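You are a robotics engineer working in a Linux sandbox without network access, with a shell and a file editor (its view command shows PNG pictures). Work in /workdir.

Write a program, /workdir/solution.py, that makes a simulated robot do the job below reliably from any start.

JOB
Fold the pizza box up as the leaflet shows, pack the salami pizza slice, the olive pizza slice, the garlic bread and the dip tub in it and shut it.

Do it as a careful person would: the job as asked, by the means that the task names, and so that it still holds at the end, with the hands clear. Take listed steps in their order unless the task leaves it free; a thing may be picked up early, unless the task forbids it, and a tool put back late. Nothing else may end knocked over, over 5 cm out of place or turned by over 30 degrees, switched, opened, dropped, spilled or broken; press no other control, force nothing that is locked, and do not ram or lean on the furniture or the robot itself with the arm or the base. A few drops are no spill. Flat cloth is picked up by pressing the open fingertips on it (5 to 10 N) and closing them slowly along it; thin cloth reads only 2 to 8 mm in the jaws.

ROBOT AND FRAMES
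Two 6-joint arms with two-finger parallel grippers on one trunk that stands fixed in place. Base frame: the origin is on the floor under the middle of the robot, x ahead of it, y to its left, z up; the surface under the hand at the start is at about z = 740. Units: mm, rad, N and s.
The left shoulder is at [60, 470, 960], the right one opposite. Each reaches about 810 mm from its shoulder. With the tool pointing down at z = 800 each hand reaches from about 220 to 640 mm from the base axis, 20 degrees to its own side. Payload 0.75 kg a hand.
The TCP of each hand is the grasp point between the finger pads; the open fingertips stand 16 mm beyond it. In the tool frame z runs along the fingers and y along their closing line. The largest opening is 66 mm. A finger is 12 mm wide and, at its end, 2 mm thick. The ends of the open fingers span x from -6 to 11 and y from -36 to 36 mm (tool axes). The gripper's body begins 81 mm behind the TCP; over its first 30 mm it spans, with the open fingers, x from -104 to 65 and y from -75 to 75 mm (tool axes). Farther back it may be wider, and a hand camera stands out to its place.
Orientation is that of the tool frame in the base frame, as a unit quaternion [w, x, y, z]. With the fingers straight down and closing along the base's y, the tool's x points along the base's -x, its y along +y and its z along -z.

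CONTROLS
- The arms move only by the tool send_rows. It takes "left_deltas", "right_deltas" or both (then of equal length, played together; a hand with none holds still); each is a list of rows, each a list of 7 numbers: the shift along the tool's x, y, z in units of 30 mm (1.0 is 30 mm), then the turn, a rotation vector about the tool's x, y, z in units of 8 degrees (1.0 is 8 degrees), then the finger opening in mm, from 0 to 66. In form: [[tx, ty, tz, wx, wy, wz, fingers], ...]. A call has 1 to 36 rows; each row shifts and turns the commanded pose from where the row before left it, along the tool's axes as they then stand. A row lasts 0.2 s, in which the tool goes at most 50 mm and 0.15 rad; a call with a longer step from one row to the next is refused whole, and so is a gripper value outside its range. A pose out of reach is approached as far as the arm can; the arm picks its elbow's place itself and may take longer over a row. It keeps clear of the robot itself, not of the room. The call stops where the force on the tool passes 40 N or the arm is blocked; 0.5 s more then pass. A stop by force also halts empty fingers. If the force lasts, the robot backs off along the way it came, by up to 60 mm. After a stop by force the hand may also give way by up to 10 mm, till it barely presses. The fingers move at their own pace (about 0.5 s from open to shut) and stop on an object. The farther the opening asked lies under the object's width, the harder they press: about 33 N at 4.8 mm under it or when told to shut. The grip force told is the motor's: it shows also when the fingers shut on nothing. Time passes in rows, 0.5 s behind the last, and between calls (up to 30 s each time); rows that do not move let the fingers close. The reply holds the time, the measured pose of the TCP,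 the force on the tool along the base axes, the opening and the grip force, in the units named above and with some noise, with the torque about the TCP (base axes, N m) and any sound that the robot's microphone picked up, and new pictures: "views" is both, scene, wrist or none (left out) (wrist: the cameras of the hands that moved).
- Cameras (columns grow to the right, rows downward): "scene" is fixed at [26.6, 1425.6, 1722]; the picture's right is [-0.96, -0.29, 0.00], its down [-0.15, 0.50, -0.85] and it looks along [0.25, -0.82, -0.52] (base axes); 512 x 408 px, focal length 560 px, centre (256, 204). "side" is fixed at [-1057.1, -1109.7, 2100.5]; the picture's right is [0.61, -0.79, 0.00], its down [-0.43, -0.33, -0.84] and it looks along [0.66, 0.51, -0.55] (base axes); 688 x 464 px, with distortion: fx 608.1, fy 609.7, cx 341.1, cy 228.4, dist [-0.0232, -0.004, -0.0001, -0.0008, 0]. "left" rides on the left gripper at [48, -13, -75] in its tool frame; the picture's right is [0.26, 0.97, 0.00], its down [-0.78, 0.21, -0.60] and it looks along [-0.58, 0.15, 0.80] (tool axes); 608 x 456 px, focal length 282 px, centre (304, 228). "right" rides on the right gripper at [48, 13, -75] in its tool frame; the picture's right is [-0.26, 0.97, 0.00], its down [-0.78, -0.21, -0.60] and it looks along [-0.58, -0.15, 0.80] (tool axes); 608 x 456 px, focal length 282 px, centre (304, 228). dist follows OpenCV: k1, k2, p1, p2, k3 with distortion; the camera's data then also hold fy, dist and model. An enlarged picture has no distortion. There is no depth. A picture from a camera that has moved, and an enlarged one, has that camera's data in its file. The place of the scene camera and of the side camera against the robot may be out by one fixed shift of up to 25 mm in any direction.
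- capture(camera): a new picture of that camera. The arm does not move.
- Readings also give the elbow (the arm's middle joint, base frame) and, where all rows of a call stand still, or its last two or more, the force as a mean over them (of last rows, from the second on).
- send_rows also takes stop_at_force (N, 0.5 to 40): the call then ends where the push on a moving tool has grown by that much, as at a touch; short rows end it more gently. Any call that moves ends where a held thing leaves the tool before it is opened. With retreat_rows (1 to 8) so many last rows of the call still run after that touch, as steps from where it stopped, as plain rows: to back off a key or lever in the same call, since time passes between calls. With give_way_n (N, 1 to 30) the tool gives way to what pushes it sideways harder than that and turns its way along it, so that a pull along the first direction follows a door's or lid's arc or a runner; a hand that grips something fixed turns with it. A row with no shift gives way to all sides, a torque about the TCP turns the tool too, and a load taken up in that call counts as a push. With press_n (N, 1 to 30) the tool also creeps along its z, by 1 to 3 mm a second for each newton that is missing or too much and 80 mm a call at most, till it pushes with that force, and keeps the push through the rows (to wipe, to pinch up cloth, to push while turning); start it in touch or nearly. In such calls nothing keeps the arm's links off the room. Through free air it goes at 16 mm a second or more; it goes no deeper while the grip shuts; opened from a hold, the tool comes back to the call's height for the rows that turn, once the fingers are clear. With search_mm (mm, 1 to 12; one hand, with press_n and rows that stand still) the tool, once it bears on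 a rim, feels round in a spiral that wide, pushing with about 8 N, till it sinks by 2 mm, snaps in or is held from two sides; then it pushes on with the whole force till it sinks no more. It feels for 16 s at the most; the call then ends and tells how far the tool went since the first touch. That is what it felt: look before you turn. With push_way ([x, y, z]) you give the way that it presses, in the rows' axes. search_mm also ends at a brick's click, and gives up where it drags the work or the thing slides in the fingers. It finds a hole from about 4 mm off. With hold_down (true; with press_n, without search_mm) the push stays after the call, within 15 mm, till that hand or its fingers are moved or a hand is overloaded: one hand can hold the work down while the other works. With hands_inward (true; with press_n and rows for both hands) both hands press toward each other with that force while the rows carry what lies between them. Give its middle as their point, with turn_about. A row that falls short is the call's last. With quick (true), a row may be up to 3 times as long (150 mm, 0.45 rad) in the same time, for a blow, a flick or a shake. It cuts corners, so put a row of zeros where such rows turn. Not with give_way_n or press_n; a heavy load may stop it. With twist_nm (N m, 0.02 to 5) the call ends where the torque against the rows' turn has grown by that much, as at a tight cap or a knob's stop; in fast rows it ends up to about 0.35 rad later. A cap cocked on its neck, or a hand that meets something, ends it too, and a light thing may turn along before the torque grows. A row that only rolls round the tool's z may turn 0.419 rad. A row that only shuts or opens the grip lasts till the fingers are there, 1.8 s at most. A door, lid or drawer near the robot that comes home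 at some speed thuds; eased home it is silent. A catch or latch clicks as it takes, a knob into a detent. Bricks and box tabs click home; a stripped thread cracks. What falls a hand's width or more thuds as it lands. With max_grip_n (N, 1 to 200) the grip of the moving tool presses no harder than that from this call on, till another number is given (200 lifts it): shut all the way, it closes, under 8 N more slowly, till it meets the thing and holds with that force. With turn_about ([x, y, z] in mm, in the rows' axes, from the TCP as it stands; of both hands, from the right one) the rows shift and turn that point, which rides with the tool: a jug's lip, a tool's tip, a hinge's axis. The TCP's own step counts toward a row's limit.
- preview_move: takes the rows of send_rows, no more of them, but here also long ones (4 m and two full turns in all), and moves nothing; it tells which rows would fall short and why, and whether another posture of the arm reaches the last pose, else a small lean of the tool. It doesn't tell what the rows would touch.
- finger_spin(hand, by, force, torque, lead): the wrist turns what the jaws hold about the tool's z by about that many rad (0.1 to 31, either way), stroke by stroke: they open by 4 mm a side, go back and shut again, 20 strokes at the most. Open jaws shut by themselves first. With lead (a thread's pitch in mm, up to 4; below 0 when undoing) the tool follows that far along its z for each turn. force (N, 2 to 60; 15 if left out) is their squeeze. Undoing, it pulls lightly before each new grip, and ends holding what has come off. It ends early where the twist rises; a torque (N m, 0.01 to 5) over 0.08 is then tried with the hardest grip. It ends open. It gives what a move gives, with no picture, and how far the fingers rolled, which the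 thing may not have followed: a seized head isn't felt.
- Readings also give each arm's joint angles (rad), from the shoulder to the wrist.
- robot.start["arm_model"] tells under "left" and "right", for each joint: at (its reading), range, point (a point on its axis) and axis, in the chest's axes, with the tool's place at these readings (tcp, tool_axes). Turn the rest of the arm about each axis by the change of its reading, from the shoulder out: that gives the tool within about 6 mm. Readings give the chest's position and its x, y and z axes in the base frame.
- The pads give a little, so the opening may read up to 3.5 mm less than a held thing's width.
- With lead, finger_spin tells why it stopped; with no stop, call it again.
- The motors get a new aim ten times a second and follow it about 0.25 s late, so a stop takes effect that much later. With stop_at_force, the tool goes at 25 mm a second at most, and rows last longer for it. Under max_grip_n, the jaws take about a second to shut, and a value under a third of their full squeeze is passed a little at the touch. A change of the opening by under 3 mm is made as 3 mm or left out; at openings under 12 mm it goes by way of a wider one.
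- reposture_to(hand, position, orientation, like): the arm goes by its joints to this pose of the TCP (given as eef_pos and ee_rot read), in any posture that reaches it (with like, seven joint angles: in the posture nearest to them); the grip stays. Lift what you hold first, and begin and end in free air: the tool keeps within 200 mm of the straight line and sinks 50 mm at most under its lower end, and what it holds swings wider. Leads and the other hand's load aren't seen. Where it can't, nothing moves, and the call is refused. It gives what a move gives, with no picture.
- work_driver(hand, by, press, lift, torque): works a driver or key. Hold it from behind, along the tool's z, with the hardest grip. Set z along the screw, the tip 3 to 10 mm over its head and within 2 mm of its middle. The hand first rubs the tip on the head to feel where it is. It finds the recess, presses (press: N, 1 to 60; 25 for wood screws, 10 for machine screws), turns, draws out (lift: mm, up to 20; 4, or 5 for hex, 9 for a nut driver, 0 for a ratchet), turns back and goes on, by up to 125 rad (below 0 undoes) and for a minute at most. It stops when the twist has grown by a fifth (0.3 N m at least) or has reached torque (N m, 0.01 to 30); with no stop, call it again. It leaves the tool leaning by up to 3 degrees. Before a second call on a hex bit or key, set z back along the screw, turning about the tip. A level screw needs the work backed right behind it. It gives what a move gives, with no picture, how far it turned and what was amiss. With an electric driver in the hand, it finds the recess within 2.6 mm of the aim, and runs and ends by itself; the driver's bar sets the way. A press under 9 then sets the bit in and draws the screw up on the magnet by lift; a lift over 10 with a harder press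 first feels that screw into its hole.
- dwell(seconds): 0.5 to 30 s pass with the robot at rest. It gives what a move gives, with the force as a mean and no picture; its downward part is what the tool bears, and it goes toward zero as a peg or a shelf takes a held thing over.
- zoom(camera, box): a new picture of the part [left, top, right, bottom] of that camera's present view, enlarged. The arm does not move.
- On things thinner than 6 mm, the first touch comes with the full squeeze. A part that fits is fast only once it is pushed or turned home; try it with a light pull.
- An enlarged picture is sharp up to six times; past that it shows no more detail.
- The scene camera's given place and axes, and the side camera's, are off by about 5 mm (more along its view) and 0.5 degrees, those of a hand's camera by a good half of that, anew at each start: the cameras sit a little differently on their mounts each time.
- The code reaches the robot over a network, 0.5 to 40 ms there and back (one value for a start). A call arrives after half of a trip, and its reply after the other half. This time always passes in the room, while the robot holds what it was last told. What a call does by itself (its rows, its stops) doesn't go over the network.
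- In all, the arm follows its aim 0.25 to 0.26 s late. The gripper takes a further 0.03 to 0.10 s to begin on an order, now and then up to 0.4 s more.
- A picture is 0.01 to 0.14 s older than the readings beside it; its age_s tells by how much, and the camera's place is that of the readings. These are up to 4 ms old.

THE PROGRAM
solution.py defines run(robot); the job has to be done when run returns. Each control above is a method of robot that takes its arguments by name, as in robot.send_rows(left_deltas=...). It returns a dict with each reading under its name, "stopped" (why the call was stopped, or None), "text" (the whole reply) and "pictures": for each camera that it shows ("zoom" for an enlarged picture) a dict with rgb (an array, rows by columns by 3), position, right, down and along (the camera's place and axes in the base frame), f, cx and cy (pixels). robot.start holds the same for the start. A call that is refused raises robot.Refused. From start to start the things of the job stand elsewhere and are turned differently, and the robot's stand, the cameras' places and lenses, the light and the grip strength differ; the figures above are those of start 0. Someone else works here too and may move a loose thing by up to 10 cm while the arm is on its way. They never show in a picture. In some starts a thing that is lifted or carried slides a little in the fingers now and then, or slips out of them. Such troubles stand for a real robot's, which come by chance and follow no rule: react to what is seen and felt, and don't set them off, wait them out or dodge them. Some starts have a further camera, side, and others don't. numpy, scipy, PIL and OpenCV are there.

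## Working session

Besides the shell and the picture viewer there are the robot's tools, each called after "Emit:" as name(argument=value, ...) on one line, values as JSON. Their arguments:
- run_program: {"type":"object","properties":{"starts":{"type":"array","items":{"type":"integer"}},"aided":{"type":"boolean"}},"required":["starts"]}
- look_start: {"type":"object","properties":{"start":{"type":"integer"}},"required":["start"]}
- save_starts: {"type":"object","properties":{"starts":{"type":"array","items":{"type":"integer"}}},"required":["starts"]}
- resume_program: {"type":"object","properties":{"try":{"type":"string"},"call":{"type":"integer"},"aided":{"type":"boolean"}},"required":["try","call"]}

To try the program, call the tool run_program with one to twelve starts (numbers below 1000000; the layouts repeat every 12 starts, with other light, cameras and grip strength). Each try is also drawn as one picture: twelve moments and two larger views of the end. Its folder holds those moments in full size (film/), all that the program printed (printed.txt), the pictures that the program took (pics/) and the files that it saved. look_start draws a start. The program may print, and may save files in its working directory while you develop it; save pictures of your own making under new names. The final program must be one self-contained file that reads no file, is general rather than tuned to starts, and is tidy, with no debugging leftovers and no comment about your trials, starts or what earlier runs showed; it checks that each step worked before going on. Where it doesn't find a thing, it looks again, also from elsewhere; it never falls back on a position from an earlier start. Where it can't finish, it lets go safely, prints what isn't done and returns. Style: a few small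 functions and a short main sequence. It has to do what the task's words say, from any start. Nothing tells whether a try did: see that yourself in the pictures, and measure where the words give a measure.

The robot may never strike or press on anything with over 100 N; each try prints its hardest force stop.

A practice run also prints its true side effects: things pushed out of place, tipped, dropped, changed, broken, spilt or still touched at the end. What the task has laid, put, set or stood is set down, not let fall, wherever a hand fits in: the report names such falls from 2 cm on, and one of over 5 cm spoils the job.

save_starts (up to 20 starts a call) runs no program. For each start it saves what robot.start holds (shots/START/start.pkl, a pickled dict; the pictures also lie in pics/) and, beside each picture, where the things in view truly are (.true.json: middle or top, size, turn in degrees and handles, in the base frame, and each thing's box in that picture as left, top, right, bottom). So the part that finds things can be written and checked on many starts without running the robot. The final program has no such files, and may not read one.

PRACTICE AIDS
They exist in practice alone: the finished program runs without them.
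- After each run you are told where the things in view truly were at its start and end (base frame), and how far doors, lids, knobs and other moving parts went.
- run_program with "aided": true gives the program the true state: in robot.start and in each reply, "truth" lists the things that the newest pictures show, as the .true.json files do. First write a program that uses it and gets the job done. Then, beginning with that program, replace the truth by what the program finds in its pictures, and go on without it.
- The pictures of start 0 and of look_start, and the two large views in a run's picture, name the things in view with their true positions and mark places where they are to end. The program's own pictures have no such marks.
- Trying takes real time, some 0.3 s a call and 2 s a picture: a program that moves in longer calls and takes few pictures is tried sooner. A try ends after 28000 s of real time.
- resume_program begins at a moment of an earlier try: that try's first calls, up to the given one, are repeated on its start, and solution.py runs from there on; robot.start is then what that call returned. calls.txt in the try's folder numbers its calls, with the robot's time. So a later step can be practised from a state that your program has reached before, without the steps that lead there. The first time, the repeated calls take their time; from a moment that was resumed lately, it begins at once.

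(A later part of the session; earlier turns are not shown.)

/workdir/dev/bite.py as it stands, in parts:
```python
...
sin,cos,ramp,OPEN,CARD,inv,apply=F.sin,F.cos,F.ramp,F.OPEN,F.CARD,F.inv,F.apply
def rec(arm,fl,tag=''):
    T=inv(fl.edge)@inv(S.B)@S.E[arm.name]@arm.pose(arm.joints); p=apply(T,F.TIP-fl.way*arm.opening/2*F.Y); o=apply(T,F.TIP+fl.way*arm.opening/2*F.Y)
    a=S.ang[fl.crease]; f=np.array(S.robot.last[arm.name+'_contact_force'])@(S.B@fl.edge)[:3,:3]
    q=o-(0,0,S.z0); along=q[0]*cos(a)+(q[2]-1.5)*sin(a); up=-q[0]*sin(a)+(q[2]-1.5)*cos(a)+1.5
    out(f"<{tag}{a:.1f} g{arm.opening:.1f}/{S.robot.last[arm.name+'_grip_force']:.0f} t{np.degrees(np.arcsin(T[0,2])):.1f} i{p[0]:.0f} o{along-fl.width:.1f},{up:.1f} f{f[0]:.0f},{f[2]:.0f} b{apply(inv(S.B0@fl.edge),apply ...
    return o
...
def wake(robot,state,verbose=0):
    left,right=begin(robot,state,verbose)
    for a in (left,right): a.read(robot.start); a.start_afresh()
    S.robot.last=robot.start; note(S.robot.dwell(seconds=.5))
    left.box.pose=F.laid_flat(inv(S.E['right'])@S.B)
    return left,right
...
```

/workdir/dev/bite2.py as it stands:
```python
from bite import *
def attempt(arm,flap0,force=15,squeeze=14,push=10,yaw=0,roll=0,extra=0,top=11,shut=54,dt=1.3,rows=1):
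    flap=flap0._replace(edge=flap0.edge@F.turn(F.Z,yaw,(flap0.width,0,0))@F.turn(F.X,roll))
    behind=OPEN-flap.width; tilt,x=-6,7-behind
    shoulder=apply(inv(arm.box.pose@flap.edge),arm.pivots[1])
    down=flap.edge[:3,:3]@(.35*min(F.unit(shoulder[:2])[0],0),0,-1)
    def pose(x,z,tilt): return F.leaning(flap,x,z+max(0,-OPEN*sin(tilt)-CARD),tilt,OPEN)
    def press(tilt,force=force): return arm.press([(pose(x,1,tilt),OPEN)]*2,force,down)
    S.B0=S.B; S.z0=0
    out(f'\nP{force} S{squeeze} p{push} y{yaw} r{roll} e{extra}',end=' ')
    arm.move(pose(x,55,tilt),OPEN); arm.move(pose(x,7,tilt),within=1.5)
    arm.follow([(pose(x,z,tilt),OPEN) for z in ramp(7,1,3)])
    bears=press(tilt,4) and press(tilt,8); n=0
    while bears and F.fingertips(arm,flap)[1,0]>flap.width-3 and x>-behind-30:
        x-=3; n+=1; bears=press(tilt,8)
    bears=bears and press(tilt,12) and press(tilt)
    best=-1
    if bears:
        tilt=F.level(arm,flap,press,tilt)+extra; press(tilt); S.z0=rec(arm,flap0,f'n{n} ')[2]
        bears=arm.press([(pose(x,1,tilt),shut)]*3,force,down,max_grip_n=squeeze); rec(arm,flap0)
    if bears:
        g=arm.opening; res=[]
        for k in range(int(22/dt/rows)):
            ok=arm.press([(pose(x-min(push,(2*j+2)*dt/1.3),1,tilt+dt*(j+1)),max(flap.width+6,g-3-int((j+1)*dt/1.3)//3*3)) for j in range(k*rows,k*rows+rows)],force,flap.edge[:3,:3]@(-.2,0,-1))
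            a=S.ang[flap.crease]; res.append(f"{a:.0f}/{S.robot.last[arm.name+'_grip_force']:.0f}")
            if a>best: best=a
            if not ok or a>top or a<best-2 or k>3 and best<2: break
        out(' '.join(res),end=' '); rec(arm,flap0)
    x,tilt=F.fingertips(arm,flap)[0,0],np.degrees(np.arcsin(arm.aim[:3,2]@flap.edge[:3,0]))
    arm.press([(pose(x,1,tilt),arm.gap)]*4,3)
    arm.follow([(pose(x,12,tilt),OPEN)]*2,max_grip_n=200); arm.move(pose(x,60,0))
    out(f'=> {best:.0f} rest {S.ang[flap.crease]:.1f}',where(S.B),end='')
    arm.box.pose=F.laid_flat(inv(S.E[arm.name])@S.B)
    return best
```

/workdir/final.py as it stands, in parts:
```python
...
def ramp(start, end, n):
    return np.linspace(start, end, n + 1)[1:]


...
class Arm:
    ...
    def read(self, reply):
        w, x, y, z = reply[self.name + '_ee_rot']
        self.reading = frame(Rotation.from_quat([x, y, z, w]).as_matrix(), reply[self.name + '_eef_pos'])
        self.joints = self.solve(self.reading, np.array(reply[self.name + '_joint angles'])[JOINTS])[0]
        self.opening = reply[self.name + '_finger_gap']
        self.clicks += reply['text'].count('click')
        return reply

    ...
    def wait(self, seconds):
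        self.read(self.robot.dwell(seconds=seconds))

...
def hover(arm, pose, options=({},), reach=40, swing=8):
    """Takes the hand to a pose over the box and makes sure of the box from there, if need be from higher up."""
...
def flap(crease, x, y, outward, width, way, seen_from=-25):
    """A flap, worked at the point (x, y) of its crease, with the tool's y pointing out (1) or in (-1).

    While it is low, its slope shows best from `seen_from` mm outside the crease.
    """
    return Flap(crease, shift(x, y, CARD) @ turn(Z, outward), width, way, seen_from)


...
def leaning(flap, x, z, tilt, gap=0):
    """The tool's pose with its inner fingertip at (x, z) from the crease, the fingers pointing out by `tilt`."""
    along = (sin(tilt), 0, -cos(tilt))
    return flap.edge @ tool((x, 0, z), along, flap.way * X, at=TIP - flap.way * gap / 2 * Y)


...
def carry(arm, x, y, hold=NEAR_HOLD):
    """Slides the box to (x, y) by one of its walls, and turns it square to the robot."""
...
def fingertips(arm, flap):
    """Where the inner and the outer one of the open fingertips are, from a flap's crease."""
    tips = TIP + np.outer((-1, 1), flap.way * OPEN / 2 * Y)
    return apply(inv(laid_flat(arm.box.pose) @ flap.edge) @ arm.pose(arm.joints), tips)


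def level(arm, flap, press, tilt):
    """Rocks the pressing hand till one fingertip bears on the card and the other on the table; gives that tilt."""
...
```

Emit:
resume_program(try="104_start204", call=660, aided=true)

```text
start 204: the program ran to its end; ended at 1306 s after 219 calls; force stops 1, the hardest at 40 N; side effects: none; picture: runs/109_start204/film.png
truly, at the start (base frame, mm): pizza box middle [426.0, -43.0, 741.0], turned -160.0 degrees; salami pizza slice middle [577.0, 375.0, 762.0], turned -150.0 degrees; pizza box inside top [427.0, -45.0, 743.0], turned -160.0 degrees; olive pizza slice middle [501.0, 317.0, 762.0], turned 25.0 degrees; garlic bread middle [415.0, 284.0, 761.0], turned 123.0 degrees; dip tub middle [346.0, 249.0, 763.0], turned 117.0 degrees; pizza board middle [472.0, 312.0, 746.0], turned 117.0 degrees; pizza box right front ear middle [269.0, 35.0, 741.0], turned to -0.0 degrees (shut 90.0, open 0.0); pizza box right side middle [313.0, -85.0, 741.0], turned to 0.0 degrees (shut 90.0, open 0.0); pizza box front wall middle [383.0, 75.0, 741.0], turned to -0.0 degrees (shut 90.0, open 0.0); pizza box wall top middle [373.0, 100.0, 741.0], turned to 0.0 degrees (shut 90.0, open 0.0); pizza box inner wall middle [364.0, 126.0, 741.0], turned to 0.0 degrees (shut 90.0, open 0.0); pizza box right back ear middle [357.0, -203.0, 741.0], turned to 0.0 degrees (shut 90.0, open 0.0); pizza box left front ear middle [495.0, 118.0, 741.0], turned to -0.0 degrees (shut 90.0, open 0.0); pizza box back wall middle [470.0, -162.0, 741.0], turned to -0.0 degrees (shut 90.0, open 0.0); pizza box left side middle [540.0, -2.0, 741.0], turned to 0.0 degrees (shut 90.0, open 0.0)
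truly, at the end (base frame, mm): pizza box middle [405.0, 24.0, 742.0], turned -177.0 degrees; salami pizza slice middle [577.0, 375.0, 762.0], turned -150.0 degrees; pizza box inside top [405.0, 23.0, 743.0], turned -177.0 degrees; olive pizza slice middle [501.0, 317.0, 762.0], turned 25.0 degrees; garlic bread middle [415.0, 284.0, 761.0], turned 123.0 degrees; dip tub middle [346.0, 249.0, 763.0], turned 117.0 degrees; pizza box right lid wing middle [305.0, -230.0, 742.0], turned to 0.3 degrees (shut 90.0, open 0.0); pizza box lid middle [415.0, -222.0, 741.0], turned to 0.0 degrees (shut 90.0, open 0.0); pizza box right back ear middle [339.0, -79.0, 766.0], turned to 84.6 degrees (shut 90.0, open 0.0); pizza box back wall middle [410.0, -101.0, 742.0], turned to -0.0 degrees (shut 90.0, open 0.0); pizza box lid flap middle [421.0, -338.0, 742.0], turned to 0.6 degrees (shut 90.0, open 0.0); pizza box left back ear middle [479.0, -74.0, 766.0], turned to 84.0 degrees (shut 90.0, open 0.0); pizza box left lid wing middle [526.0, -220.0, 742.0], turned to 0.8 degrees (shut 90.0, open 0.0); pizza box right side middle [308.0, 20.0, 766.0], turned to 88.9 degrees (shut 90.0, open 0.0); pizza board middle [472.0, 312.0, 746.0], turned 117.0 degrees; pizza box left side middle [502.0, 29.0, 766.0], turned to 88.7 degrees (shut 90.0, open 0.0)
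truly, parts that move: pizza box right front ear turns from 90 (shut) to 0 (open) degrees: -0 at the start, -0 to 89.6 on the way, 89.6 at the end; pizza box right side turns from 90 (shut) to 0 (open) degrees: 0 at the start, 0 to 89 on the way, 88.9 at the end; pizza box front wall turns from 90 (shut) to 0 (open) degrees: -0 at the start, -0 to 89.5 on the way, 89.5 at the end; pizza box wall top turns from 90 (shut) to 0 (open) degrees: 0 at the start, 0 to 80.1 on the way, 80.1 at the end; pizza box inner wall turns from 90 (shut) to 0 (open) degrees: 0 at the start, 0 to 99 on the way, 99 at the end; pizza box right back ear turns from 90 (shut) to 0 (open) degrees: 0 at the start, 0 to 84.8 on the way, 84.6 at the end; pizza box left front ear turns from 90 (shut) to 0 (open) degrees: -0 at the start, -0 to 89.6 on the way, 89.6 at the end; pizza box back wall turns from 90 (shut) to 0 (open) degrees: -0 at the start, -0.3 to -0 on the way, -0 at the end
```

```bash
cd /workdir && cat runs/109_*/log.txt
```

```text
{'force': 20, 'squeeze': 25, 'push': 4, 'rows': 3}
P20 S25 p4 y0 r0 e0 => -1 rest 0.3 (388,20,180){'rows': 3}
P15 S14 p10 y0 r0 e0 <n6 0.1 g65.9/0 t-2.5 i-26 o-1.2,-3.5 f3,23 b-13.3><0.1 g65.2/12 t-2.6 i-26 o-1.5,-0.1 f3,16 b-13.3>6/13 12/14 0/0 <0.1 g52.6/0 t8.6 i-25 o-14.0,11.0 f10,15 b-17.9>=> 12 rest 0.3 (406,24,182){'force': 20, 'squeeze': 25, 'push': 4}
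P20 S25 p4 y0 r0 e0 <n5 0.5 g65.9/0 t-3.0 i-26 o-0.7,-3.6 f0,25 b-9.4><0.3 g56.6/8 t-3.0 i-17 o-1.1,-0.4 f7,25 b-11.6>1/7 3/7 5/16 6/16 8/16 8/8 10/7 12/7 13/9 0/0 <0.1 g45.8/0 t9.0 i-11 o-6.6,10.1 f15,23 b-17.8>=> 13 rest 0.4 (427,27,183){}
P15 S14 p10 y0 r0 e0 <n5 0.1 g65.9/0 t-2.7 i-26 o-0.4,-3.3 f3,20 b-10.0><0.2 g60.8/12 t-2.8 i-20 o0.0,-0.4 f7,18 b-10.9>2/8 4/9 6/13 8/13 10/12 12/12 13/12 0/0 <0.1 g54.1/0 t7.3 i-21 o-8.0,9.8 f11,17 b-16.6>=> 13 rest 0.3 (406,23,183){'extra': -1}
P15 S14 p10 y0 r0 e-1 <n5 0.3 g65.9/1 t-3.5 i-26 o-1.3,-3.5 f-3,21 b-10.5><0.3 g55.9/4 t-3.4 i-17 o-1.7,-0.5 f9,21 b-10.5>1/3 2/3 4/11 6/11 8/10 10/15 11/14 12/13 0/0 <0.1 g46.4/0 t7.5 i-14 o-8.3,9.0 f11,14 b-21.9>=> 12 rest 0.5 (429,29,184){'extra': 1}
P15 S14 p10 y0 r0 e1 <n5 0.5 g65.9/0 t-2.2 i-26 o-1.1,-3.4 f10,12 b-8.6><1.0 g65.4/12 t-1.9 i-26 o-1.6,-0.3 f7,17 b-8.6>3/8 5/8 8/13 9/13 11/12 0/0 <0.1 g56.2/0 t5.4 i-25 o-9.7,8.1 f10,15 b-16.2>=> 11 rest 0.3 (405,24,183)
```

```bash
cd /workdir && python3 - <<'E'
s=open('dev/bite2.py').read()
s=s.replace("rows=1):","rows=1,hold=0,OPEN=66):").replace("tilt,x=-6,7-behind","tilt,x=-6,5-behind")
s=s.replace("F.fingertips(arm,flap)[1,0]>flap.width-3","F.fingertips(arm,flap)[1,0]-(66-OPEN)/2>flap.width-1.5")
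s=s.replace("tilt=F.level(arm,flap,press,tilt)+extra;","F.OPEN=OPEN; tilt=F.level(arm,flap,press,tilt)+extra; F.OPEN=66;")
s=s.replace("        out(' '.join(res),end=' '); rec(arm,flap0)","        out(' '.join(res),end=' '); rec(arm,flap0)\n        if hold: arm.wait(hold); rec(arm,flap0)")
s=s.replace("out(f'\\nP{force} S{squeeze} p{push} y{yaw} r{roll} e{extra}',end=' ')","")
s+='''
def bench(right,flap,place,variants,stop=17):
    for k in variants:
        out('\\n',k,end=' ')
        for _ in range(2):
            best=attempt(right,flap,**({'top':14.5}|k))
            if best>=0: break
        if best>stop: break
        if F.norm(S.B[:2,3]-place)>30:
            F.carry(right,*place); F.hover(right,F.leaning(flap,-25,100,0))
'''
open('dev/bite2.py','w').write(s)
E
cat > solution.py <<'E'
import sys; sys.path.insert(0,'/workdir/dev')
from bite2 import *
def run(robot):
    left,right=wake(robot,'104_start204/s3.pkl',0)
    bench(right,F.NEAR_WING,(402,10),[dict(yaw=8),dict(yaw=18),dict(yaw=-18),dict(roll=7),dict(OPEN=52,shut=46),dict(extra=-3),dict(force=20,squeeze=40,shut=46,push=16),dict(top=9,hold=20)])
E
```

```text
(no output)
```

Emit:
resume_program(try="104_start204", call=660, aided=true)

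```text
start 204: the program ran to its end; ended at 1430 s after 315 calls; force stops 0; side effects: none; picture: runs/110_start204/film.png
truly, at the start (base frame, mm): pizza box middle [426.0, -43.0, 741.0], turned -160.0 degrees; salami pizza slice middle [577.0, 375.0, 762.0], turned -150.0 degrees; pizza box inside top [427.0, -45.0, 743.0], turned -160.0 degrees; olive pizza slice middle [501.0, 317.0, 762.0], turned 25.0 degrees; garlic bread middle [415.0, 284.0, 761.0], turned 123.0 degrees; dip tub middle [346.0, 249.0, 763.0], turned 117.0 degrees; pizza board middle [472.0, 312.0, 746.0], turned 117.0 degrees; pizza box right front ear middle [269.0, 35.0, 741.0], turned to -0.0 degrees (shut 90.0, open 0.0); pizza box right side middle [313.0, -85.0, 741.0], turned to 0.0 degrees (shut 90.0, open 0.0); pizza box front wall middle [383.0, 75.0, 741.0], turned to -0.0 degrees (shut 90.0, open 0.0); pizza box wall top middle [373.0, 100.0, 741.0], turned to 0.0 degrees (shut 90.0, open 0.0); pizza box inner wall middle [364.0, 126.0, 741.0], turned to 0.0 degrees (shut 90.0, open 0.0); pizza box right back ear middle [357.0, -203.0, 741.0], turned to 0.0 degrees (shut 90.0, open 0.0); pizza box left front ear middle [495.0, 118.0, 741.0], turned to -0.0 degrees (shut 90.0, open 0.0); pizza box back wall middle [470.0, -162.0, 741.0], turned to -0.0 degrees (shut 90.0, open 0.0); pizza box left side middle [540.0, -2.0, 741.0], turned to 0.0 degrees (shut 90.0, open 0.0)
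truly, at the end (base frame, mm): pizza box middle [405.0, 22.0, 742.0], turned -178.0 degrees; salami pizza slice middle [577.0, 375.0, 762.0], turned -150.0 degrees; pizza box inside top [405.0, 20.0, 743.0], turned -178.0 degrees; olive pizza slice middle [501.0, 317.0, 762.0], turned 25.0 degrees; garlic bread middle [415.0, 284.0, 761.0], turned 123.0 degrees; dip tub middle [346.0, 249.0, 763.0], turned 117.0 degrees; pizza box right lid wing middle [302.0, -231.0, 742.0], turned to 0.1 degrees (shut 90.0, open 0.0); pizza box lid middle [412.0, -224.0, 741.0], turned to 0.0 degrees (shut 90.0, open 0.0); pizza box right back ear middle [338.0, -81.0, 766.0], turned to 84.6 degrees (shut 90.0, open 0.0); pizza box back wall middle [409.0, -104.0, 742.0], turned to -0.0 degrees (shut 90.0, open 0.0); pizza box lid flap middle [416.0, -340.0, 742.0], turned to 0.6 degrees (shut 90.0, open 0.0); pizza box left back ear middle [478.0, -77.0, 766.0], turned to 83.9 degrees (shut 90.0, open 0.0); pizza box left lid wing middle [523.0, -224.0, 742.0], turned to 0.9 degrees (shut 90.0, open 0.0); pizza box right side middle [308.0, 19.0, 766.0], turned to 89.1 degrees (shut 90.0, open 0.0); pizza box left side middle [502.0, 25.0, 766.0], turned to 88.7 degrees (shut 90.0, open 0.0); pizza board middle [472.0, 312.0, 746.0], turned 117.0 degrees
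truly, parts that move: pizza box right front ear turns from 90 (shut) to 0 (open) degrees: -0 at the start, -0 to 89.6 on the way, 89.6 at the end; pizza box right side turns from 90 (shut) to 0 (open) degrees: 0 at the start, 0 to 89.2 on the way, 89.1 at the end; pizza box front wall turns from 90 (shut) to 0 (open) degrees: -0 at the start, -0 to 89.5 on the way, 89.5 at the end; pizza box wall top turns from 90 (shut) to 0 (open) degrees: 0 at the start, 0 to 80.2 on the way, 80.2 at the end; pizza box inner wall turns from 90 (shut) to 0 (open) degrees: 0 at the start, 0 to 99 on the way, 98.8 at the end; pizza box right back ear turns from 90 (shut) to 0 (open) degrees: 0 at the start, 0 to 84.8 on the way, 84.6 at the end; pizza box left front ear turns from 90 (shut) to 0 (open) degrees: -0 at the start, -0 to 89.6 on the way, 89.6 at the end; pizza box back wall turns from 90 (shut) to 0 (open) degrees: -0 at the start, -0.2 to -0 on the way, -0 at the end
```

```bash
cd /workdir && cat runs/110_*/log.txt
```

```text
 {'yaw': 8} <n5 0.3 g65.9/0 t-2.5 i-24 o0.9,-3.5 f5,20 b-9.7><0.3 g64.8/13 t-2.6 i-23 o0.4,-0.2 f5,18 b-9.7>2/8 4/8 7/14 9/12 11/12 13/12 0/0 <0.1 g55.5/0 t6.2 i-22 o-8.3,9.0 f9,15 b-16.5>=> 13 rest 0.2 (402,24,181)
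 {'yaw': 18} <n5 0.1 g65.9/0 t-2.5 i-20 o2.3,-3.4 f0,19 b-11.8><0.2 g63.8/12 t-2.5 i-19 o1.7,-0.1 f4,16 b-11.8>2/8 4/8 6/13 8/12 9/12 0/0 <0.1 g55.3/0 t4.5 i-19 o-6.6,7.4 f10,16 b-17.5>=> 9 rest 0.3 (417,32,182)
 {'yaw': -18} <n5 0.1 g65.9/1 t-3.2 i-20 o1.7,-3.2 f1,17 b-13.8><0.2 g55.9/6 t-3.1 i-12 o0.7,-0.2 f3,21 b-14.7>2/8 3/7 5/14 6/13 7/12 1/0 <0.7 g49.0/0 t4.0 i-10 o-4.1,6.5 f13,17 b-22.1>=> 7 rest 0.7 (444,30,182)
 {'roll': 7} <n6 0.5 g65.9/0 t-3.2 i-26 o-0.8,-3.2 f-1,21 b-10.0><0.4 g55.9/5 t-3.1 i-17 o-1.5,-0.4 f5,21 b-10.8>1/6 3/6 5/14 6/14 8/13 9/12 11/12 12/12 0/0 <0.1 g48.8/0 t7.7 i-14 o-6.3,9.3 f12,16 b-21.5>=> 12 rest 0.3 (413,20,182)
 {'OPEN': 52, 'shut': 46} <n3 0.3 g52.4/1 t-3.3 i-11 o0.5,-3.5 f8,20 b-8.2><0.4 g50.2/12 t-3.2 i-10 o-0.8,-0.2 f8,20 b-7.7>2/12 3/12 5/12 7/11 8/11 10/10 12/10 13/10 13/10 0/0 <0.1 g44.8/0 t9.2 i-10 o-6.8,10.2 f13,17 b-14.4>=> 13 rest 0.2 (433,23,183)
 {'extra': -3} <n5 0.2 g65.9/0 t-5.0 i-26 o-1.4,-3.5 f-0,24 b-8.4><0.2 g55.7/4 t-4.8 i-16 o-0.9,-0.2 f8,21 b-9.6>0/4 0/3 2/11 4/11 5/11 7/14 9/13 10/13 12/13 13/13 0/0 <0.1 g47.3/0 t8.4 i-13 o-7.4,10.2 f11,16 b-21.0>=> 13 rest 0.2 (408,20,182)
 {'force': 20, 'squeeze': 40, 'shut': 46, 'push': 16} <n5 0.6 g65.7/0 t-2.3 i-25 o-0.4,-3.7 f10,27 b-10.4><1.1 g58.3/28 t-2.3 i-19 o-1.8,-0.4 f12,25 b-11.9>3/8 5/8 6/16 8/15 10/15 10/9 12/8 0/0 <0.1 g48.1/0 t8.1 i-14 o-6.8,9.6 f16,24 b-25.6>=> 12 rest 0.3 (439,23,182)
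 {'top': 9, 'hold': 20} <n5 0.1 g65.9/0 t-2.4 i-26 o-1.2,-3.5 f12,21 b-6.5><0.1 g65.5/13 t-2.5 i-26 o-1.3,-0.2 f9,18 b-7.4>2/9 4/8 6/14 8/13 10/13 <10.1 g65.0/13 t3.5 i-25 o-0.7,0.0 f16,19 b-15.4><10.1 g64.8/12 t3.5 i-26 o-1.9,0.2 f9,18 b-17.3>=> 10 rest 0.1 (405,22,182)
```

```bash
cd /workdir && python3 - <<'E'
s=open('dev/bite2.py').read()
s=s.replace("hold=0,OPEN=66):","hold=0,OPEN=66,cap=False):").replace("max(flap.width+6,g-3-int((j+1)*dt/1.3)//3*3))","30 if cap else max(flap.width+6,g-3-int((j+1)*dt/1.3)//3*3))")
s=s.replace("[(pose(x,1,tilt),shut)]*3","[(pose(x,1,tilt),30 if cap else shut)]*3")
open('dev/bite2.py','w').write(s)
E
cat > solution.py <<'E'
import sys; sys.path.insert(0,'/workdir/dev')
from bite2 import *
def run(robot):
    left,right=wake(robot,'104_start204/s3.pkl',0)
    c=dict(cap=True,dt=.8)
    bench(right,F.NEAR_WING,(402,10),[c|dict(squeeze=4,push=0),c|dict(squeeze=8,push=0),c|dict(squeeze=8,push=10),c|dict(force=20,squeeze=18,push=0),c|dict(force=20,squeeze=18,push=10),c|dict(force=25,squeeze=23,push=4)])
E
```

```text
(no output)
```

Emit:
resume_program(try="104_start204", call=660, aided=true)

```text
start 204: the program ran to its end; ended at 1334 s after 249 calls; force stops 3, the hardest at 40 N; side effects: none; picture: runs/111_start204/film.png
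truly, at the start (base frame, mm): pizza box middle [426.0, -43.0, 741.0], turned -160.0 degrees; salami pizza slice middle [577.0, 375.0, 762.0], turned -150.0 degrees; pizza box inside top [427.0, -45.0, 743.0], turned -160.0 degrees; olive pizza slice middle [501.0, 317.0, 762.0], turned 25.0 degrees; garlic bread middle [415.0, 284.0, 761.0], turned 123.0 degrees; dip tub middle [346.0, 249.0, 763.0], turned 117.0 degrees; pizza board middle [472.0, 312.0, 746.0], turned 117.0 degrees; pizza box right front ear middle [269.0, 35.0, 741.0], turned to -0.0 degrees (shut 90.0, open 0.0); pizza box right side middle [313.0, -85.0, 741.0], turned to 0.0 degrees (shut 90.0, open 0.0); pizza box front wall middle [383.0, 75.0, 741.0], turned to -0.0 degrees (shut 90.0, open 0.0); pizza box wall top middle [373.0, 100.0, 741.0], turned to 0.0 degrees (shut 90.0, open 0.0); pizza box inner wall middle [364.0, 126.0, 741.0], turned to 0.0 degrees (shut 90.0, open 0.0); pizza box right back ear middle [357.0, -203.0, 741.0], turned to 0.0 degrees (shut 90.0, open 0.0); pizza box left front ear middle [495.0, 118.0, 741.0], turned to -0.0 degrees (shut 90.0, open 0.0); pizza box back wall middle [470.0, -162.0, 741.0], turned to -0.0 degrees (shut 90.0, open 0.0); pizza box left side middle [540.0, -2.0, 741.0], turned to 0.0 degrees (shut 90.0, open 0.0)
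truly, at the end (base frame, mm): pizza box middle [423.0, 29.0, 741.0], turned -177.0 degrees; salami pizza slice middle [577.0, 375.0, 762.0], turned -150.0 degrees; pizza box inside top [423.0, 28.0, 743.0], turned -177.0 degrees; olive pizza slice middle [501.0, 317.0, 762.0], turned 25.0 degrees; garlic bread middle [415.0, 284.0, 761.0], turned 123.0 degrees; dip tub middle [346.0, 249.0, 763.0], turned 117.0 degrees; pizza box right lid wing middle [326.0, -226.0, 742.0], turned to 0.5 degrees (shut 90.0, open 0.0); pizza box lid middle [436.0, -217.0, 741.0], turned to 0.0 degrees (shut 90.0, open 0.0); pizza box right back ear middle [358.0, -75.0, 766.0], turned to 84.6 degrees (shut 90.0, open 0.0); pizza box back wall middle [430.0, -96.0, 741.0], turned to -0.0 degrees (shut 90.0, open 0.0); pizza box lid flap middle [442.0, -332.0, 742.0], turned to 0.6 degrees (shut 90.0, open 0.0); pizza box left back ear middle [499.0, -68.0, 766.0], turned to 84.0 degrees (shut 90.0, open 0.0); pizza box left lid wing middle [547.0, -214.0, 742.0], turned to 0.7 degrees (shut 90.0, open 0.0); pizza box right side middle [326.0, 24.0, 766.0], turned to 88.8 degrees (shut 90.0, open 0.0); pizza board middle [472.0, 312.0, 746.0], turned 117.0 degrees; pizza box left side middle [520.0, 35.0, 766.0], turned to 88.7 degrees (shut 90.0, open 0.0)
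truly, parts that move: pizza box right front ear turns from 90 (shut) to 0 (open) degrees: -0 at the start, -0 to 89.6 on the way, 89.6 at the end; pizza box right side turns from 90 (shut) to 0 (open) degrees: 0 at the start, 0 to 89 on the way, 88.8 at the end; pizza box front wall turns from 90 (shut) to 0 (open) degrees: -0 at the start, -0 to 89.5 on the way, 89.5 at the end; pizza box wall top turns from 90 (shut) to 0 (open) degrees: 0 at the start, 0 to 80 on the way, 80 at the end; pizza box inner wall turns from 90 (shut) to 0 (open) degrees: 0 at the start, 0 to 99 on the way, 99 at the end; pizza box right back ear turns from 90 (shut) to 0 (open) degrees: 0 at the start, 0 to 84.8 on the way, 84.6 at the end; pizza box left front ear turns from 90 (shut) to 0 (open) degrees: -0 at the start, -0 to -0 on the way, -0 at the end; pizza box back wall turns from 90 (shut) to 0 (open) degrees: -0 at the start, -0.2 to 0.2 on the way, -0 at the end
```

```bash
cd /workdir && cat runs/111_*/log.txt
```

```text
 {'cap': True, 'dt': 0.8, 'squeeze': 4, 'push': 0} => -1 rest 0.3 (388,20,180)<n4 0.2 g65.9/0 t-2.6 i-25 o-0.0,-3.6 f10,20 b-7.4><0.3 g65.7/3 t-2.6 i-25 o-0.2,-0.2 f9,18 b-7.6>1/3 2/3 3/3 4/3 6/3 6/2 6/2 1/1 <0.9 g47.5/1 t2.9 i-25 o-18.5,5.2 f3,16 b-5.1>=> 6 rest 0.9 (398,22,181)
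 {'cap': True, 'dt': 0.8, 'squeeze': 8, 'push': 0} <n4 0.6 g65.9/0 t-2.5 i-26 o-0.7,-3.7 f3,21 b-11.9><0.7 g65.5/7 t-2.5 i-26 o-1.0,-0.3 f6,17 b-11.9>1/8 3/7 4/7 5/7 6/6 8/7 8/6 9/7 0/1 <0.4 g52.6/1 t3.9 i-26 o-13.8,6.5 f4,20 b-10.9>=> 9 rest 0.5 (411,26,183)
 {'cap': True, 'dt': 0.8, 'squeeze': 8, 'push': 10} <n3 0.4 g65.9/0 t-2.7 i-26 o-0.4,-3.6 f2,21 b-8.4><0.4 g64.0/6 t-2.7 i-23 o-0.2,-0.4 f3,16 b-8.4>1/6 2/6 4/6 5/6 6/5 7/5 8/5 10/6 11/6 0/0 <0.1 g61.0/0 t4.8 i-24 o-3.4,8.1 f12,17 b-15.2>=> 11 rest 0.5 (430,28,183)
 {'cap': True, 'dt': 0.8, 'force': 20, 'squeeze': 18, 'push': 0} <n3 0.3 g65.9/0 t-2.7 i-26 o-0.5,-3.7 f4,24 b-9.2><0.3 g62.1/16 t-2.7 i-22 o-0.6,-0.0 f6,22 b-10.4>1/16 2/16 3/15 4/15 6/15 7/15 8/16 9/16 10/17 12/16 13/16 14/16 0/0 <0.1 g54.7/0 t7.0 i-21 o-7.3,9.7 f11,24 b-10.4>=> 14 rest 0.4 (401,24,182)
 {'cap': True, 'dt': 0.8, 'force': 20, 'squeeze': 18, 'push': 10} <n5 0.3 g65.9/1 t-2.6 i-26 o-1.3,-3.4 f8,26 b-10.4><0.4 g64.6/16 t-2.5 i-25 o-1.5,-0.2 f8,22 b-10.6>1/15 2/15 3/15 5/15 6/15 7/14 9/17 10/16 11/16 12/16 14/14 14/15 0/0 <0.1 g57.2/0 t7.1 i-24 o-7.8,10.1 f12,22 b-18.5>=> 14 rest 0.6 (421,29,182)
 {'cap': True, 'dt': 0.8, 'force': 25, 'squeeze': 23, 'push': 4} => -1 rest 0.6 (422,29,183)=> -1 rest 0.5 (423,29,183)
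```

```bash
cd /workdir && cat > solution.py <<'E'
import sys; sys.path.insert(0,'/workdir/dev')
from bite2 import *
def run(robot):
    left,right=wake(robot,'104_start204/s3.pkl',0)
    c=dict(cap=True,dt=.8,force=18,squeeze=15,push=6,top=16)
    bench(right,F.NEAR_WING,(402,10),[c|dict(roll=15),c|dict(roll=-15),c|dict(roll=30),c|dict(roll=-30),c|dict(yaw=5,roll=3),c|dict(extra=2)],stop=20)
E
```

```text
(no output)
```

Emit:
resume_program(try="104_start204", call=660, aided=true)

```text
start 204: the program ran to its end; ended at 1400 s after 303 calls; force stops 4, the hardest at 48 N; side effects: none; picture: runs/112_start204/film.png
truly, at the start (base frame, mm): pizza box middle [426.0, -43.0, 741.0], turned -160.0 degrees; salami pizza slice middle [577.0, 375.0, 762.0], turned -150.0 degrees; pizza box inside top [427.0, -45.0, 743.0], turned -160.0 degrees; olive pizza slice middle [501.0, 317.0, 762.0], turned 25.0 degrees; garlic bread middle [415.0, 284.0, 761.0], turned 123.0 degrees; dip tub middle [346.0, 249.0, 763.0], turned 117.0 degrees; pizza board middle [472.0, 312.0, 746.0], turned 117.0 degrees; pizza box right front ear middle [269.0, 35.0, 741.0], turned to -0.0 degrees (shut 90.0, open 0.0); pizza box right side middle [313.0, -85.0, 741.0], turned to 0.0 degrees (shut 90.0, open 0.0); pizza box front wall middle [383.0, 75.0, 741.0], turned to -0.0 degrees (shut 90.0, open 0.0); pizza box wall top middle [373.0, 100.0, 741.0], turned to 0.0 degrees (shut 90.0, open 0.0); pizza box inner wall middle [364.0, 126.0, 741.0], turned to 0.0 degrees (shut 90.0, open 0.0); pizza box right back ear middle [357.0, -203.0, 741.0], turned to 0.0 degrees (shut 90.0, open 0.0); pizza box left front ear middle [495.0, 118.0, 741.0],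 turned to -0.0 degrees (shut 90.0, open 0.0); pizza box back wall middle [470.0, -162.0, 741.0], turned to -0.0 degrees (shut 90.0, open 0.0); pizza box left side middle [540.0, -2.0, 741.0], turned to 0.0 degrees (shut 90.0, open 0.0)
truly, at the end (base frame, mm): pizza box middle [384.0, 21.0, 741.0], turned -179.0 degrees; salami pizza slice middle [577.0, 375.0, 762.0], turned -150.0 degrees; pizza box inside top [385.0, 19.0, 743.0], turned -179.0 degrees; olive pizza slice middle [501.0, 317.0, 762.0], turned 25.0 degrees; garlic bread middle [415.0, 284.0, 761.0], turned 123.0 degrees; dip tub middle [346.0, 249.0, 763.0], turned 117.0 degrees; pizza box right lid wing middle [280.0, -231.0, 742.0], turned to 0.6 degrees (shut 90.0, open 0.0); pizza box lid middle [390.0, -226.0, 741.0], turned to -0.0 degrees (shut 90.0, open 0.0); pizza box right back ear middle [318.0, -82.0, 765.0], turned to 84.6 degrees (shut 90.0, open 0.0); pizza box back wall middle [388.0, -105.0, 741.0], turned to 0.0 degrees (shut 90.0, open 0.0); pizza box lid flap middle [393.0, -342.0, 742.0], turned to 0.6 degrees (shut 90.0, open 0.0); pizza box left back ear middle [457.0, -79.0, 766.0], turned to 83.9 degrees (shut 90.0, open 0.0); pizza box left lid wing middle [501.0, -226.0, 742.0], turned to 0.5 degrees (shut 90.0, open 0.0); pizza box right side middle [288.0, 18.0, 766.0], turned to 90.9 degrees (shut 90.0, open 0.0); pizza box left side middle [481.0, 23.0, 766.0], turned to 88.7 degrees (shut 90.0, open 0.0); pizza board middle [472.0, 312.0, 746.0], turned 117.0 degrees
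truly, parts that move: pizza box right front ear turns from 90 (shut) to 0 (open) degrees: -0 at the start, -0 to 89.6 on the way, 89.6 at the end; pizza box right side turns from 90 (shut) to 0 (open) degrees: 0 at the start, 0 to 91.6 on the way, 90.9 at the end; pizza box front wall turns from 90 (shut) to 0 (open) degrees: -0 at the start, -0 to 89.5 on the way, 89.5 at the end; pizza box wall top turns from 90 (shut) to 0 (open) degrees: 0 at the start, 0 to 80.1 on the way, 80.1 at the end; pizza box inner wall turns from 90 (shut) to 0 (open) degrees: 0 at the start, 0 to 99 on the way, 98.9 at the end; pizza box right back ear turns from 90 (shut) to 0 (open) degrees: 0 at the start, 0 to 84.8 on the way, 84.6 at the end; pizza box left front ear turns from 90 (shut) to 0 (open) degrees: -0 at the start, -0 to 89.6 on the way, 89.6 at the end; pizza box back wall turns from 90 (shut) to 0 (open) degrees: -0 at the start, -0.2 to 0.1 on the way, 0 at the end
```

```bash
cd /workdir && cat runs/112_*/log.txt
```

```text
 {'cap': True, 'dt': 0.8, 'force': 18, 'squeeze': 15, 'push': 6, 'top': 16, 'roll': 15} <n5 0.1 g65.9/0 t-2.8 i-25 o-0.2,-2.4 f2,24 b-7.7><0.3 g39.3/13 t-3.2 i0 o-1.2,-0.0 f7,17 b-19.9>1/13 1/13 2/14 3/13 4/14 5/13 5/13 6/14 7/15 7/14 8/14 9/14 10/14 10/13 11/14 11/13 12/13 0/0 <0.1 g32.5/0 t10.5 i2 o-7.2,8.5 f11,19 b-25.4>=> 12 rest 0.3 (417,19,182)
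 {'cap': True, 'dt': 0.8, 'force': 18, 'squeeze': 15, 'push': 6, 'top': 16, 'roll': -15} <n3 0.3 g65.7/0 t-3.6 i-25 o-0.7,-1.4 f-1,28 b-15.1><0.4 g59.7/13 t-3.3 i-20 o-1.4,-0.2 f4,20 b-15.1>1/14 2/13 4/13 6/14 7/14 7/13 8/13 9/14 9/13 10/13 0/2 <0.3 g37.4/2 t5.2 i-19 o-22.0,6.4 f3,19 b-12.0>=> 10 rest 0.4 (428,19,185)
 {'cap': True, 'dt': 0.8, 'force': 18, 'squeeze': 15, 'push': 6, 'top': 16, 'roll': 30} <n5 0.4 g65.9/0 t-3.8 i-22 o2.9,-1.3 f-0,23 b-13.5><0.4 g47.1/13 t-3.6 i-7 o-1.1,-0.2 f9,23 b-15.9>0/13 1/14 2/14 3/14 4/13 4/14 5/13 6/13 7/13 8/13 8/13 9/12 10/13 10/13 11/14 11/14 0/0 <0.1 g32.5/0 t7.9 i5 o-4.0,8.0 f4,3 b-28.3>=> 11 rest 0.4 (477,19,184)
 {'cap': True, 'dt': 0.8, 'force': 18, 'squeeze': 15, 'push': 6, 'top': 16, 'roll': -30} <n3 0.4 g65.9/0 t-4.2 i-26 o-1.0,-0.1 f2,31 b-12.0><0.6 g63.6/2 t-4.4 i-22 o1.1,0.1 f1,1 b-14.7>=> -1 rest 0.1 (405,15,185)<n3 0.2 g65.9/0 t-4.8 i-24 o0.7,0.4 f-2,20 b-15.2><0.4 g51.5/13 t-3.8 i-12 o-0.8,-0.2 f7,23 b-14.8>1/13 2/14 2/14 3/13 4/13 5/13 6/13 6/13 7/12 7/14 8/13 9/14 9/14 0/0 <0.4 g30.6/0 t5.1 i-11 o-21.3,5.8 f8,18 b-18.3>=> 9 rest 0.5 (414,9,191)
 {'cap': True, 'dt': 0.8, 'force': 18, 'squeeze': 15, 'push': 6, 'top': 16, 'yaw': 5, 'roll': 3} <n4 0.4 g65.9/1 t-2.6 i-25 o-0.1,-3.5 f6,22 b-10.2><0.6 g64.4/13 t-2.5 i-24 o-0.7,-0.3 f11,19 b-10.2>1/13 3/14 4/14 5/14 6/14 7/13 9/13 10/13 11/14 10/14 0/0 <0.5 g40.5/0 t4.8 i-23 o-23.4,6.3 f-2,15 b-13.3>=> 11 rest 0.7 (431,17,192)
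 {'cap': True, 'dt': 0.8, 'force': 18, 'squeeze': 15, 'push': 6, 'top': 16, 'extra': 2} <n6 1.1 g65.9/0 t-1.6 i-26 o-0.6,-2.5 f13,16 b-14.2><1.2 g65.4/14 t-1.4 i-26 o-1.0,-0.7 f11,17 b-14.2>3/14 4/13 5/14 7/13 8/13 9/14 10/14 12/13 0/2 <0.4 g44.6/2 t5.2 i-25 o-20.9,5.7 f7,15 b-14.1>=> 12 rest 0.6 (448,22,193)
```

```bash
cd /workdir && python3 - <<'E'
s=open('dev/bite2.py').read()
s=s.replace("bears=bears and press(tilt,12) and press(tilt)\n","bears=bears and press(tilt,12) and press(tilt,15)\n    if not bears: out('stop',n,end=' ')\n")
s=s.replace("tilt=F.level(arm,flap,press,tilt)+extra; F.OPEN=66; press(tilt);","tilt=F.level(arm,flap,lambda t:press(t,15),tilt)+extra; F.OPEN=66; bears=all(press(tilt,p) for p in ramp(15,force,3));")
s=s.replace("        bears=arm.press([(pose(x,1,tilt),30","        bears=bears and arm.press([(pose(x,1,tilt),30")
s=s.replace("res.append(f\"{a:.0f}/{S.robot.last[arm.name+'_grip_force']:.0f}\")","res.append(f\"{a:.0f}/{S.robot.last[arm.name+'_grip_force']:.0f}/{F.norm(S.robot.last[arm.name+'_contact_force']):.0f}\"+'!'*(not ok))")
s=s.replace("    for k in variants:\n","    F.carry(right,*place); F.hover(right,F.leaning(flap,-25,100,0))\n    for k in variants:\n")
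open('dev/bite2.py','w').write(s)
E
cat > solution.py <<'E'
import sys; sys.path.insert(0,'/workdir/dev')
from bite2 import *
def run(robot):
    left,right=wake(robot,'104_start204/s3.pkl',0)
    c=dict(cap=True,dt=1,top=16.5)
    bench(right,F.NEAR_WING,(425,10),[c|dict(force=24,squeeze=21,push=6),c|dict(force=27,squeeze=24,push=6),c|dict(force=24,squeeze=26,push=6),c|dict(force=30,squeeze=27,push=4)],stop=20)
E
```

```text
(no output)
```

Emit:
resume_program(try="104_start204", call=660, aided=true)

```text
start 204: the program ran to its end; ended at 1346 s after 253 calls; force stops 4, the hardest at 46 N; side effects: none; picture: runs/113_start204/film.png
truly, at the start (base frame, mm): pizza box middle [426.0, -43.0, 741.0], turned -160.0 degrees; salami pizza slice middle [577.0, 375.0, 762.0], turned -150.0 degrees; pizza box inside top [427.0, -45.0, 743.0], turned -160.0 degrees; olive pizza slice middle [501.0, 317.0, 762.0], turned 25.0 degrees; garlic bread middle [415.0, 284.0, 761.0], turned 123.0 degrees; dip tub middle [346.0, 249.0, 763.0], turned 117.0 degrees; pizza board middle [472.0, 312.0, 746.0], turned 117.0 degrees; pizza box right front ear middle [269.0, 35.0, 741.0], turned to -0.0 degrees (shut 90.0, open 0.0); pizza box right side middle [313.0, -85.0, 741.0], turned to 0.0 degrees (shut 90.0, open 0.0); pizza box front wall middle [383.0, 75.0, 741.0], turned to -0.0 degrees (shut 90.0, open 0.0); pizza box wall top middle [373.0, 100.0, 741.0], turned to 0.0 degrees (shut 90.0, open 0.0); pizza box inner wall middle [364.0, 126.0, 741.0], turned to 0.0 degrees (shut 90.0, open 0.0); pizza box right back ear middle [357.0, -203.0, 741.0], turned to 0.0 degrees (shut 90.0, open 0.0); pizza box left front ear middle [495.0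, 118.0, 741.0], turned to -0.0 degrees (shut 90.0, open 0.0); pizza box back wall middle [470.0, -162.0, 741.0], turned to -0.0 degrees (shut 90.0, open 0.0); pizza box left side middle [540.0, -2.0, 741.0], turned to 0.0 degrees (shut 90.0, open 0.0)
truly, at the end (base frame, mm): pizza box middle [411.0, 19.0, 741.0], turned -178.0 degrees; salami pizza slice middle [577.0, 375.0, 762.0], turned -150.0 degrees; pizza box inside top [411.0, 17.0, 743.0], turned -178.0 degrees; olive pizza slice middle [501.0, 317.0, 762.0], turned 25.0 degrees; garlic bread middle [415.0, 284.0, 761.0], turned 123.0 degrees; dip tub middle [346.0, 249.0, 763.0], turned 117.0 degrees; pizza box right lid wing middle [308.0, -234.0, 743.0], turned to 4.6 degrees (shut 90.0, open 0.0); pizza box lid middle [419.0, -227.0, 742.0], turned to -0.0 degrees (shut 90.0, open 0.0); pizza box right back ear middle [345.0, -84.0, 766.0], turned to 84.6 degrees (shut 90.0, open 0.0); pizza box back wall middle [415.0, -107.0, 742.0], turned to 0.0 degrees (shut 90.0, open 0.0); pizza box lid flap middle [423.0, -343.0, 742.0], turned to 0.7 degrees (shut 90.0, open 0.0); pizza box left back ear middle [485.0, -80.0, 766.0], turned to 83.9 degrees (shut 90.0, open 0.0); pizza box left lid wing middle [530.0, -227.0, 742.0], turned to 0.7 degrees (shut 90.0, open 0.0); pizza box right side middle [315.0, 16.0, 766.0], turned to 89.2 degrees (shut 90.0, open 0.0); pizza box left side middle [508.0, 22.0, 766.0], turned to 88.7 degrees (shut 90.0, open 0.0); pizza board middle [472.0, 312.0, 746.0], turned 117.0 degrees
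truly, parts that move: pizza box right front ear turns from 90 (shut) to 0 (open) degrees: -0 at the start, -0 to 89.6 on the way, 89.6 at the end; pizza box right side turns from 90 (shut) to 0 (open) degrees: 0 at the start, 0 to 89.2 on the way, 89.2 at the end; pizza box front wall turns from 90 (shut) to 0 (open) degrees: -0 at the start, -0 to 89.5 on the way, 89.5 at the end; pizza box wall top turns from 90 (shut) to 0 (open) degrees: 0 at the start, 0 to 80.2 on the way, 80.2 at the end; pizza box inner wall turns from 90 (shut) to 0 (open) degrees: 0 at the start, 0 to 99.1 on the way, 98.9 at the end; pizza box right back ear turns from 90 (shut) to 0 (open) degrees: 0 at the start, 0 to 84.8 on the way, 84.6 at the end; pizza box left front ear turns from 90 (shut) to 0 (open) degrees: -0 at the start, -0 to 89.6 on the way, 89.6 at the end; pizza box back wall turns from 90 (shut) to 0 (open) degrees: -0 at the start, -0.5 to 0.4 on the way, 0 at the end
```

```bash
cd /workdir && cat runs/113_*/log.txt
```

```text
 {'cap': True, 'dt': 1, 'top': 16.5, 'force': 24, 'squeeze': 21, 'push': 6} <n5 0.2 g65.9/0 t-2.6 i-26 o-0.7,-3.4 f12,32 b-6.1><0.2 g65.2/18 t-2.6 i-25 o-0.2,-0.4 f11,28 b-7.6>1/17/32 2/17/34 4/16/37 6/16/35 8/16/38 9/16/37 11/15/38 12/22/37 14/22/38 15/21/36 17/21/37 <16.7 g63.8/21 t7.5 i-25 o-1.3,-0.3 f19,30 b-13.5>=> 17 rest 1.3 (427,25,180)
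 {'cap': True, 'dt': 1, 'top': 16.5, 'force': 27, 'squeeze': 24, 'push': 6} <n4 1.5 g65.9/0 t-2.6 i-26 o-1.2,-4.4 f9,34 b-8.0><1.6 g65.7/0 t-2.8 i-24 o0.9,-0.8 f2,-0 b-10.4>=> -1 rest 3.1 (447,28,182)<n6 3.0 g65.9/1 t-2.7 i-26 o-1.1,-5.5 f4,34 b-13.2><2.8 g60.6/20 t-2.7 i-21 o-1.2,-2.0 f8,29 b-15.0>3/19/35 5/20/37 6/18/39 7/19/39 3/1/8! <2.7 g60.6/1 t0.7 i-20 o-0.1,2.4 f-6,-2 b-23.4>=> 7 rest 0.8 (483,35,186)
 {'cap': True, 'dt': 1, 'top': 16.5, 'force': 24, 'squeeze': 26, 'push': 6} <n6 1.7 g65.9/0 t-2.6 i-26 o-0.9,-4.8 f6,31 b-11.3><2.0 g56.4/28 t-2.7 i-17 o-1.8,-1.0 f9,28 b-14.1>5/28/34 6/22/35 7/22/36 8/22/36 9/21/39 10/21/37 11/21/39 12/28/36 13/27/37 14/27/36 15/28/38 16/27/35 17/28/38 <17.0 g37.4/28 t10.0 i1 o-2.0,-1.8 f21,29 b-27.3>=> 17 rest 2.9 (443,35,183)
 {'cap': True, 'dt': 1, 'top': 16.5, 'force': 30, 'squeeze': 27, 'push': 4} <n3 3.7 g65.9/0 t-2.9 i-26 o-0.8,-6.1 f4,36 b-9.9><4.8 g48.1/6 t-3.2 i-3 o4.2,-2.8 f2,-3 b-21.8>=> -1 rest 3.9 (440,19,184)<n5 4.5 g65.9/0 t-2.8 i-26 o-1.7,-6.3 f5,38 b-10.4><5.0 g61.4/0 t-3.0 i-13 o6.9,-3.7 f0,-0 b-22.0>=> -1 rest 4.6 (464,25,186)
```

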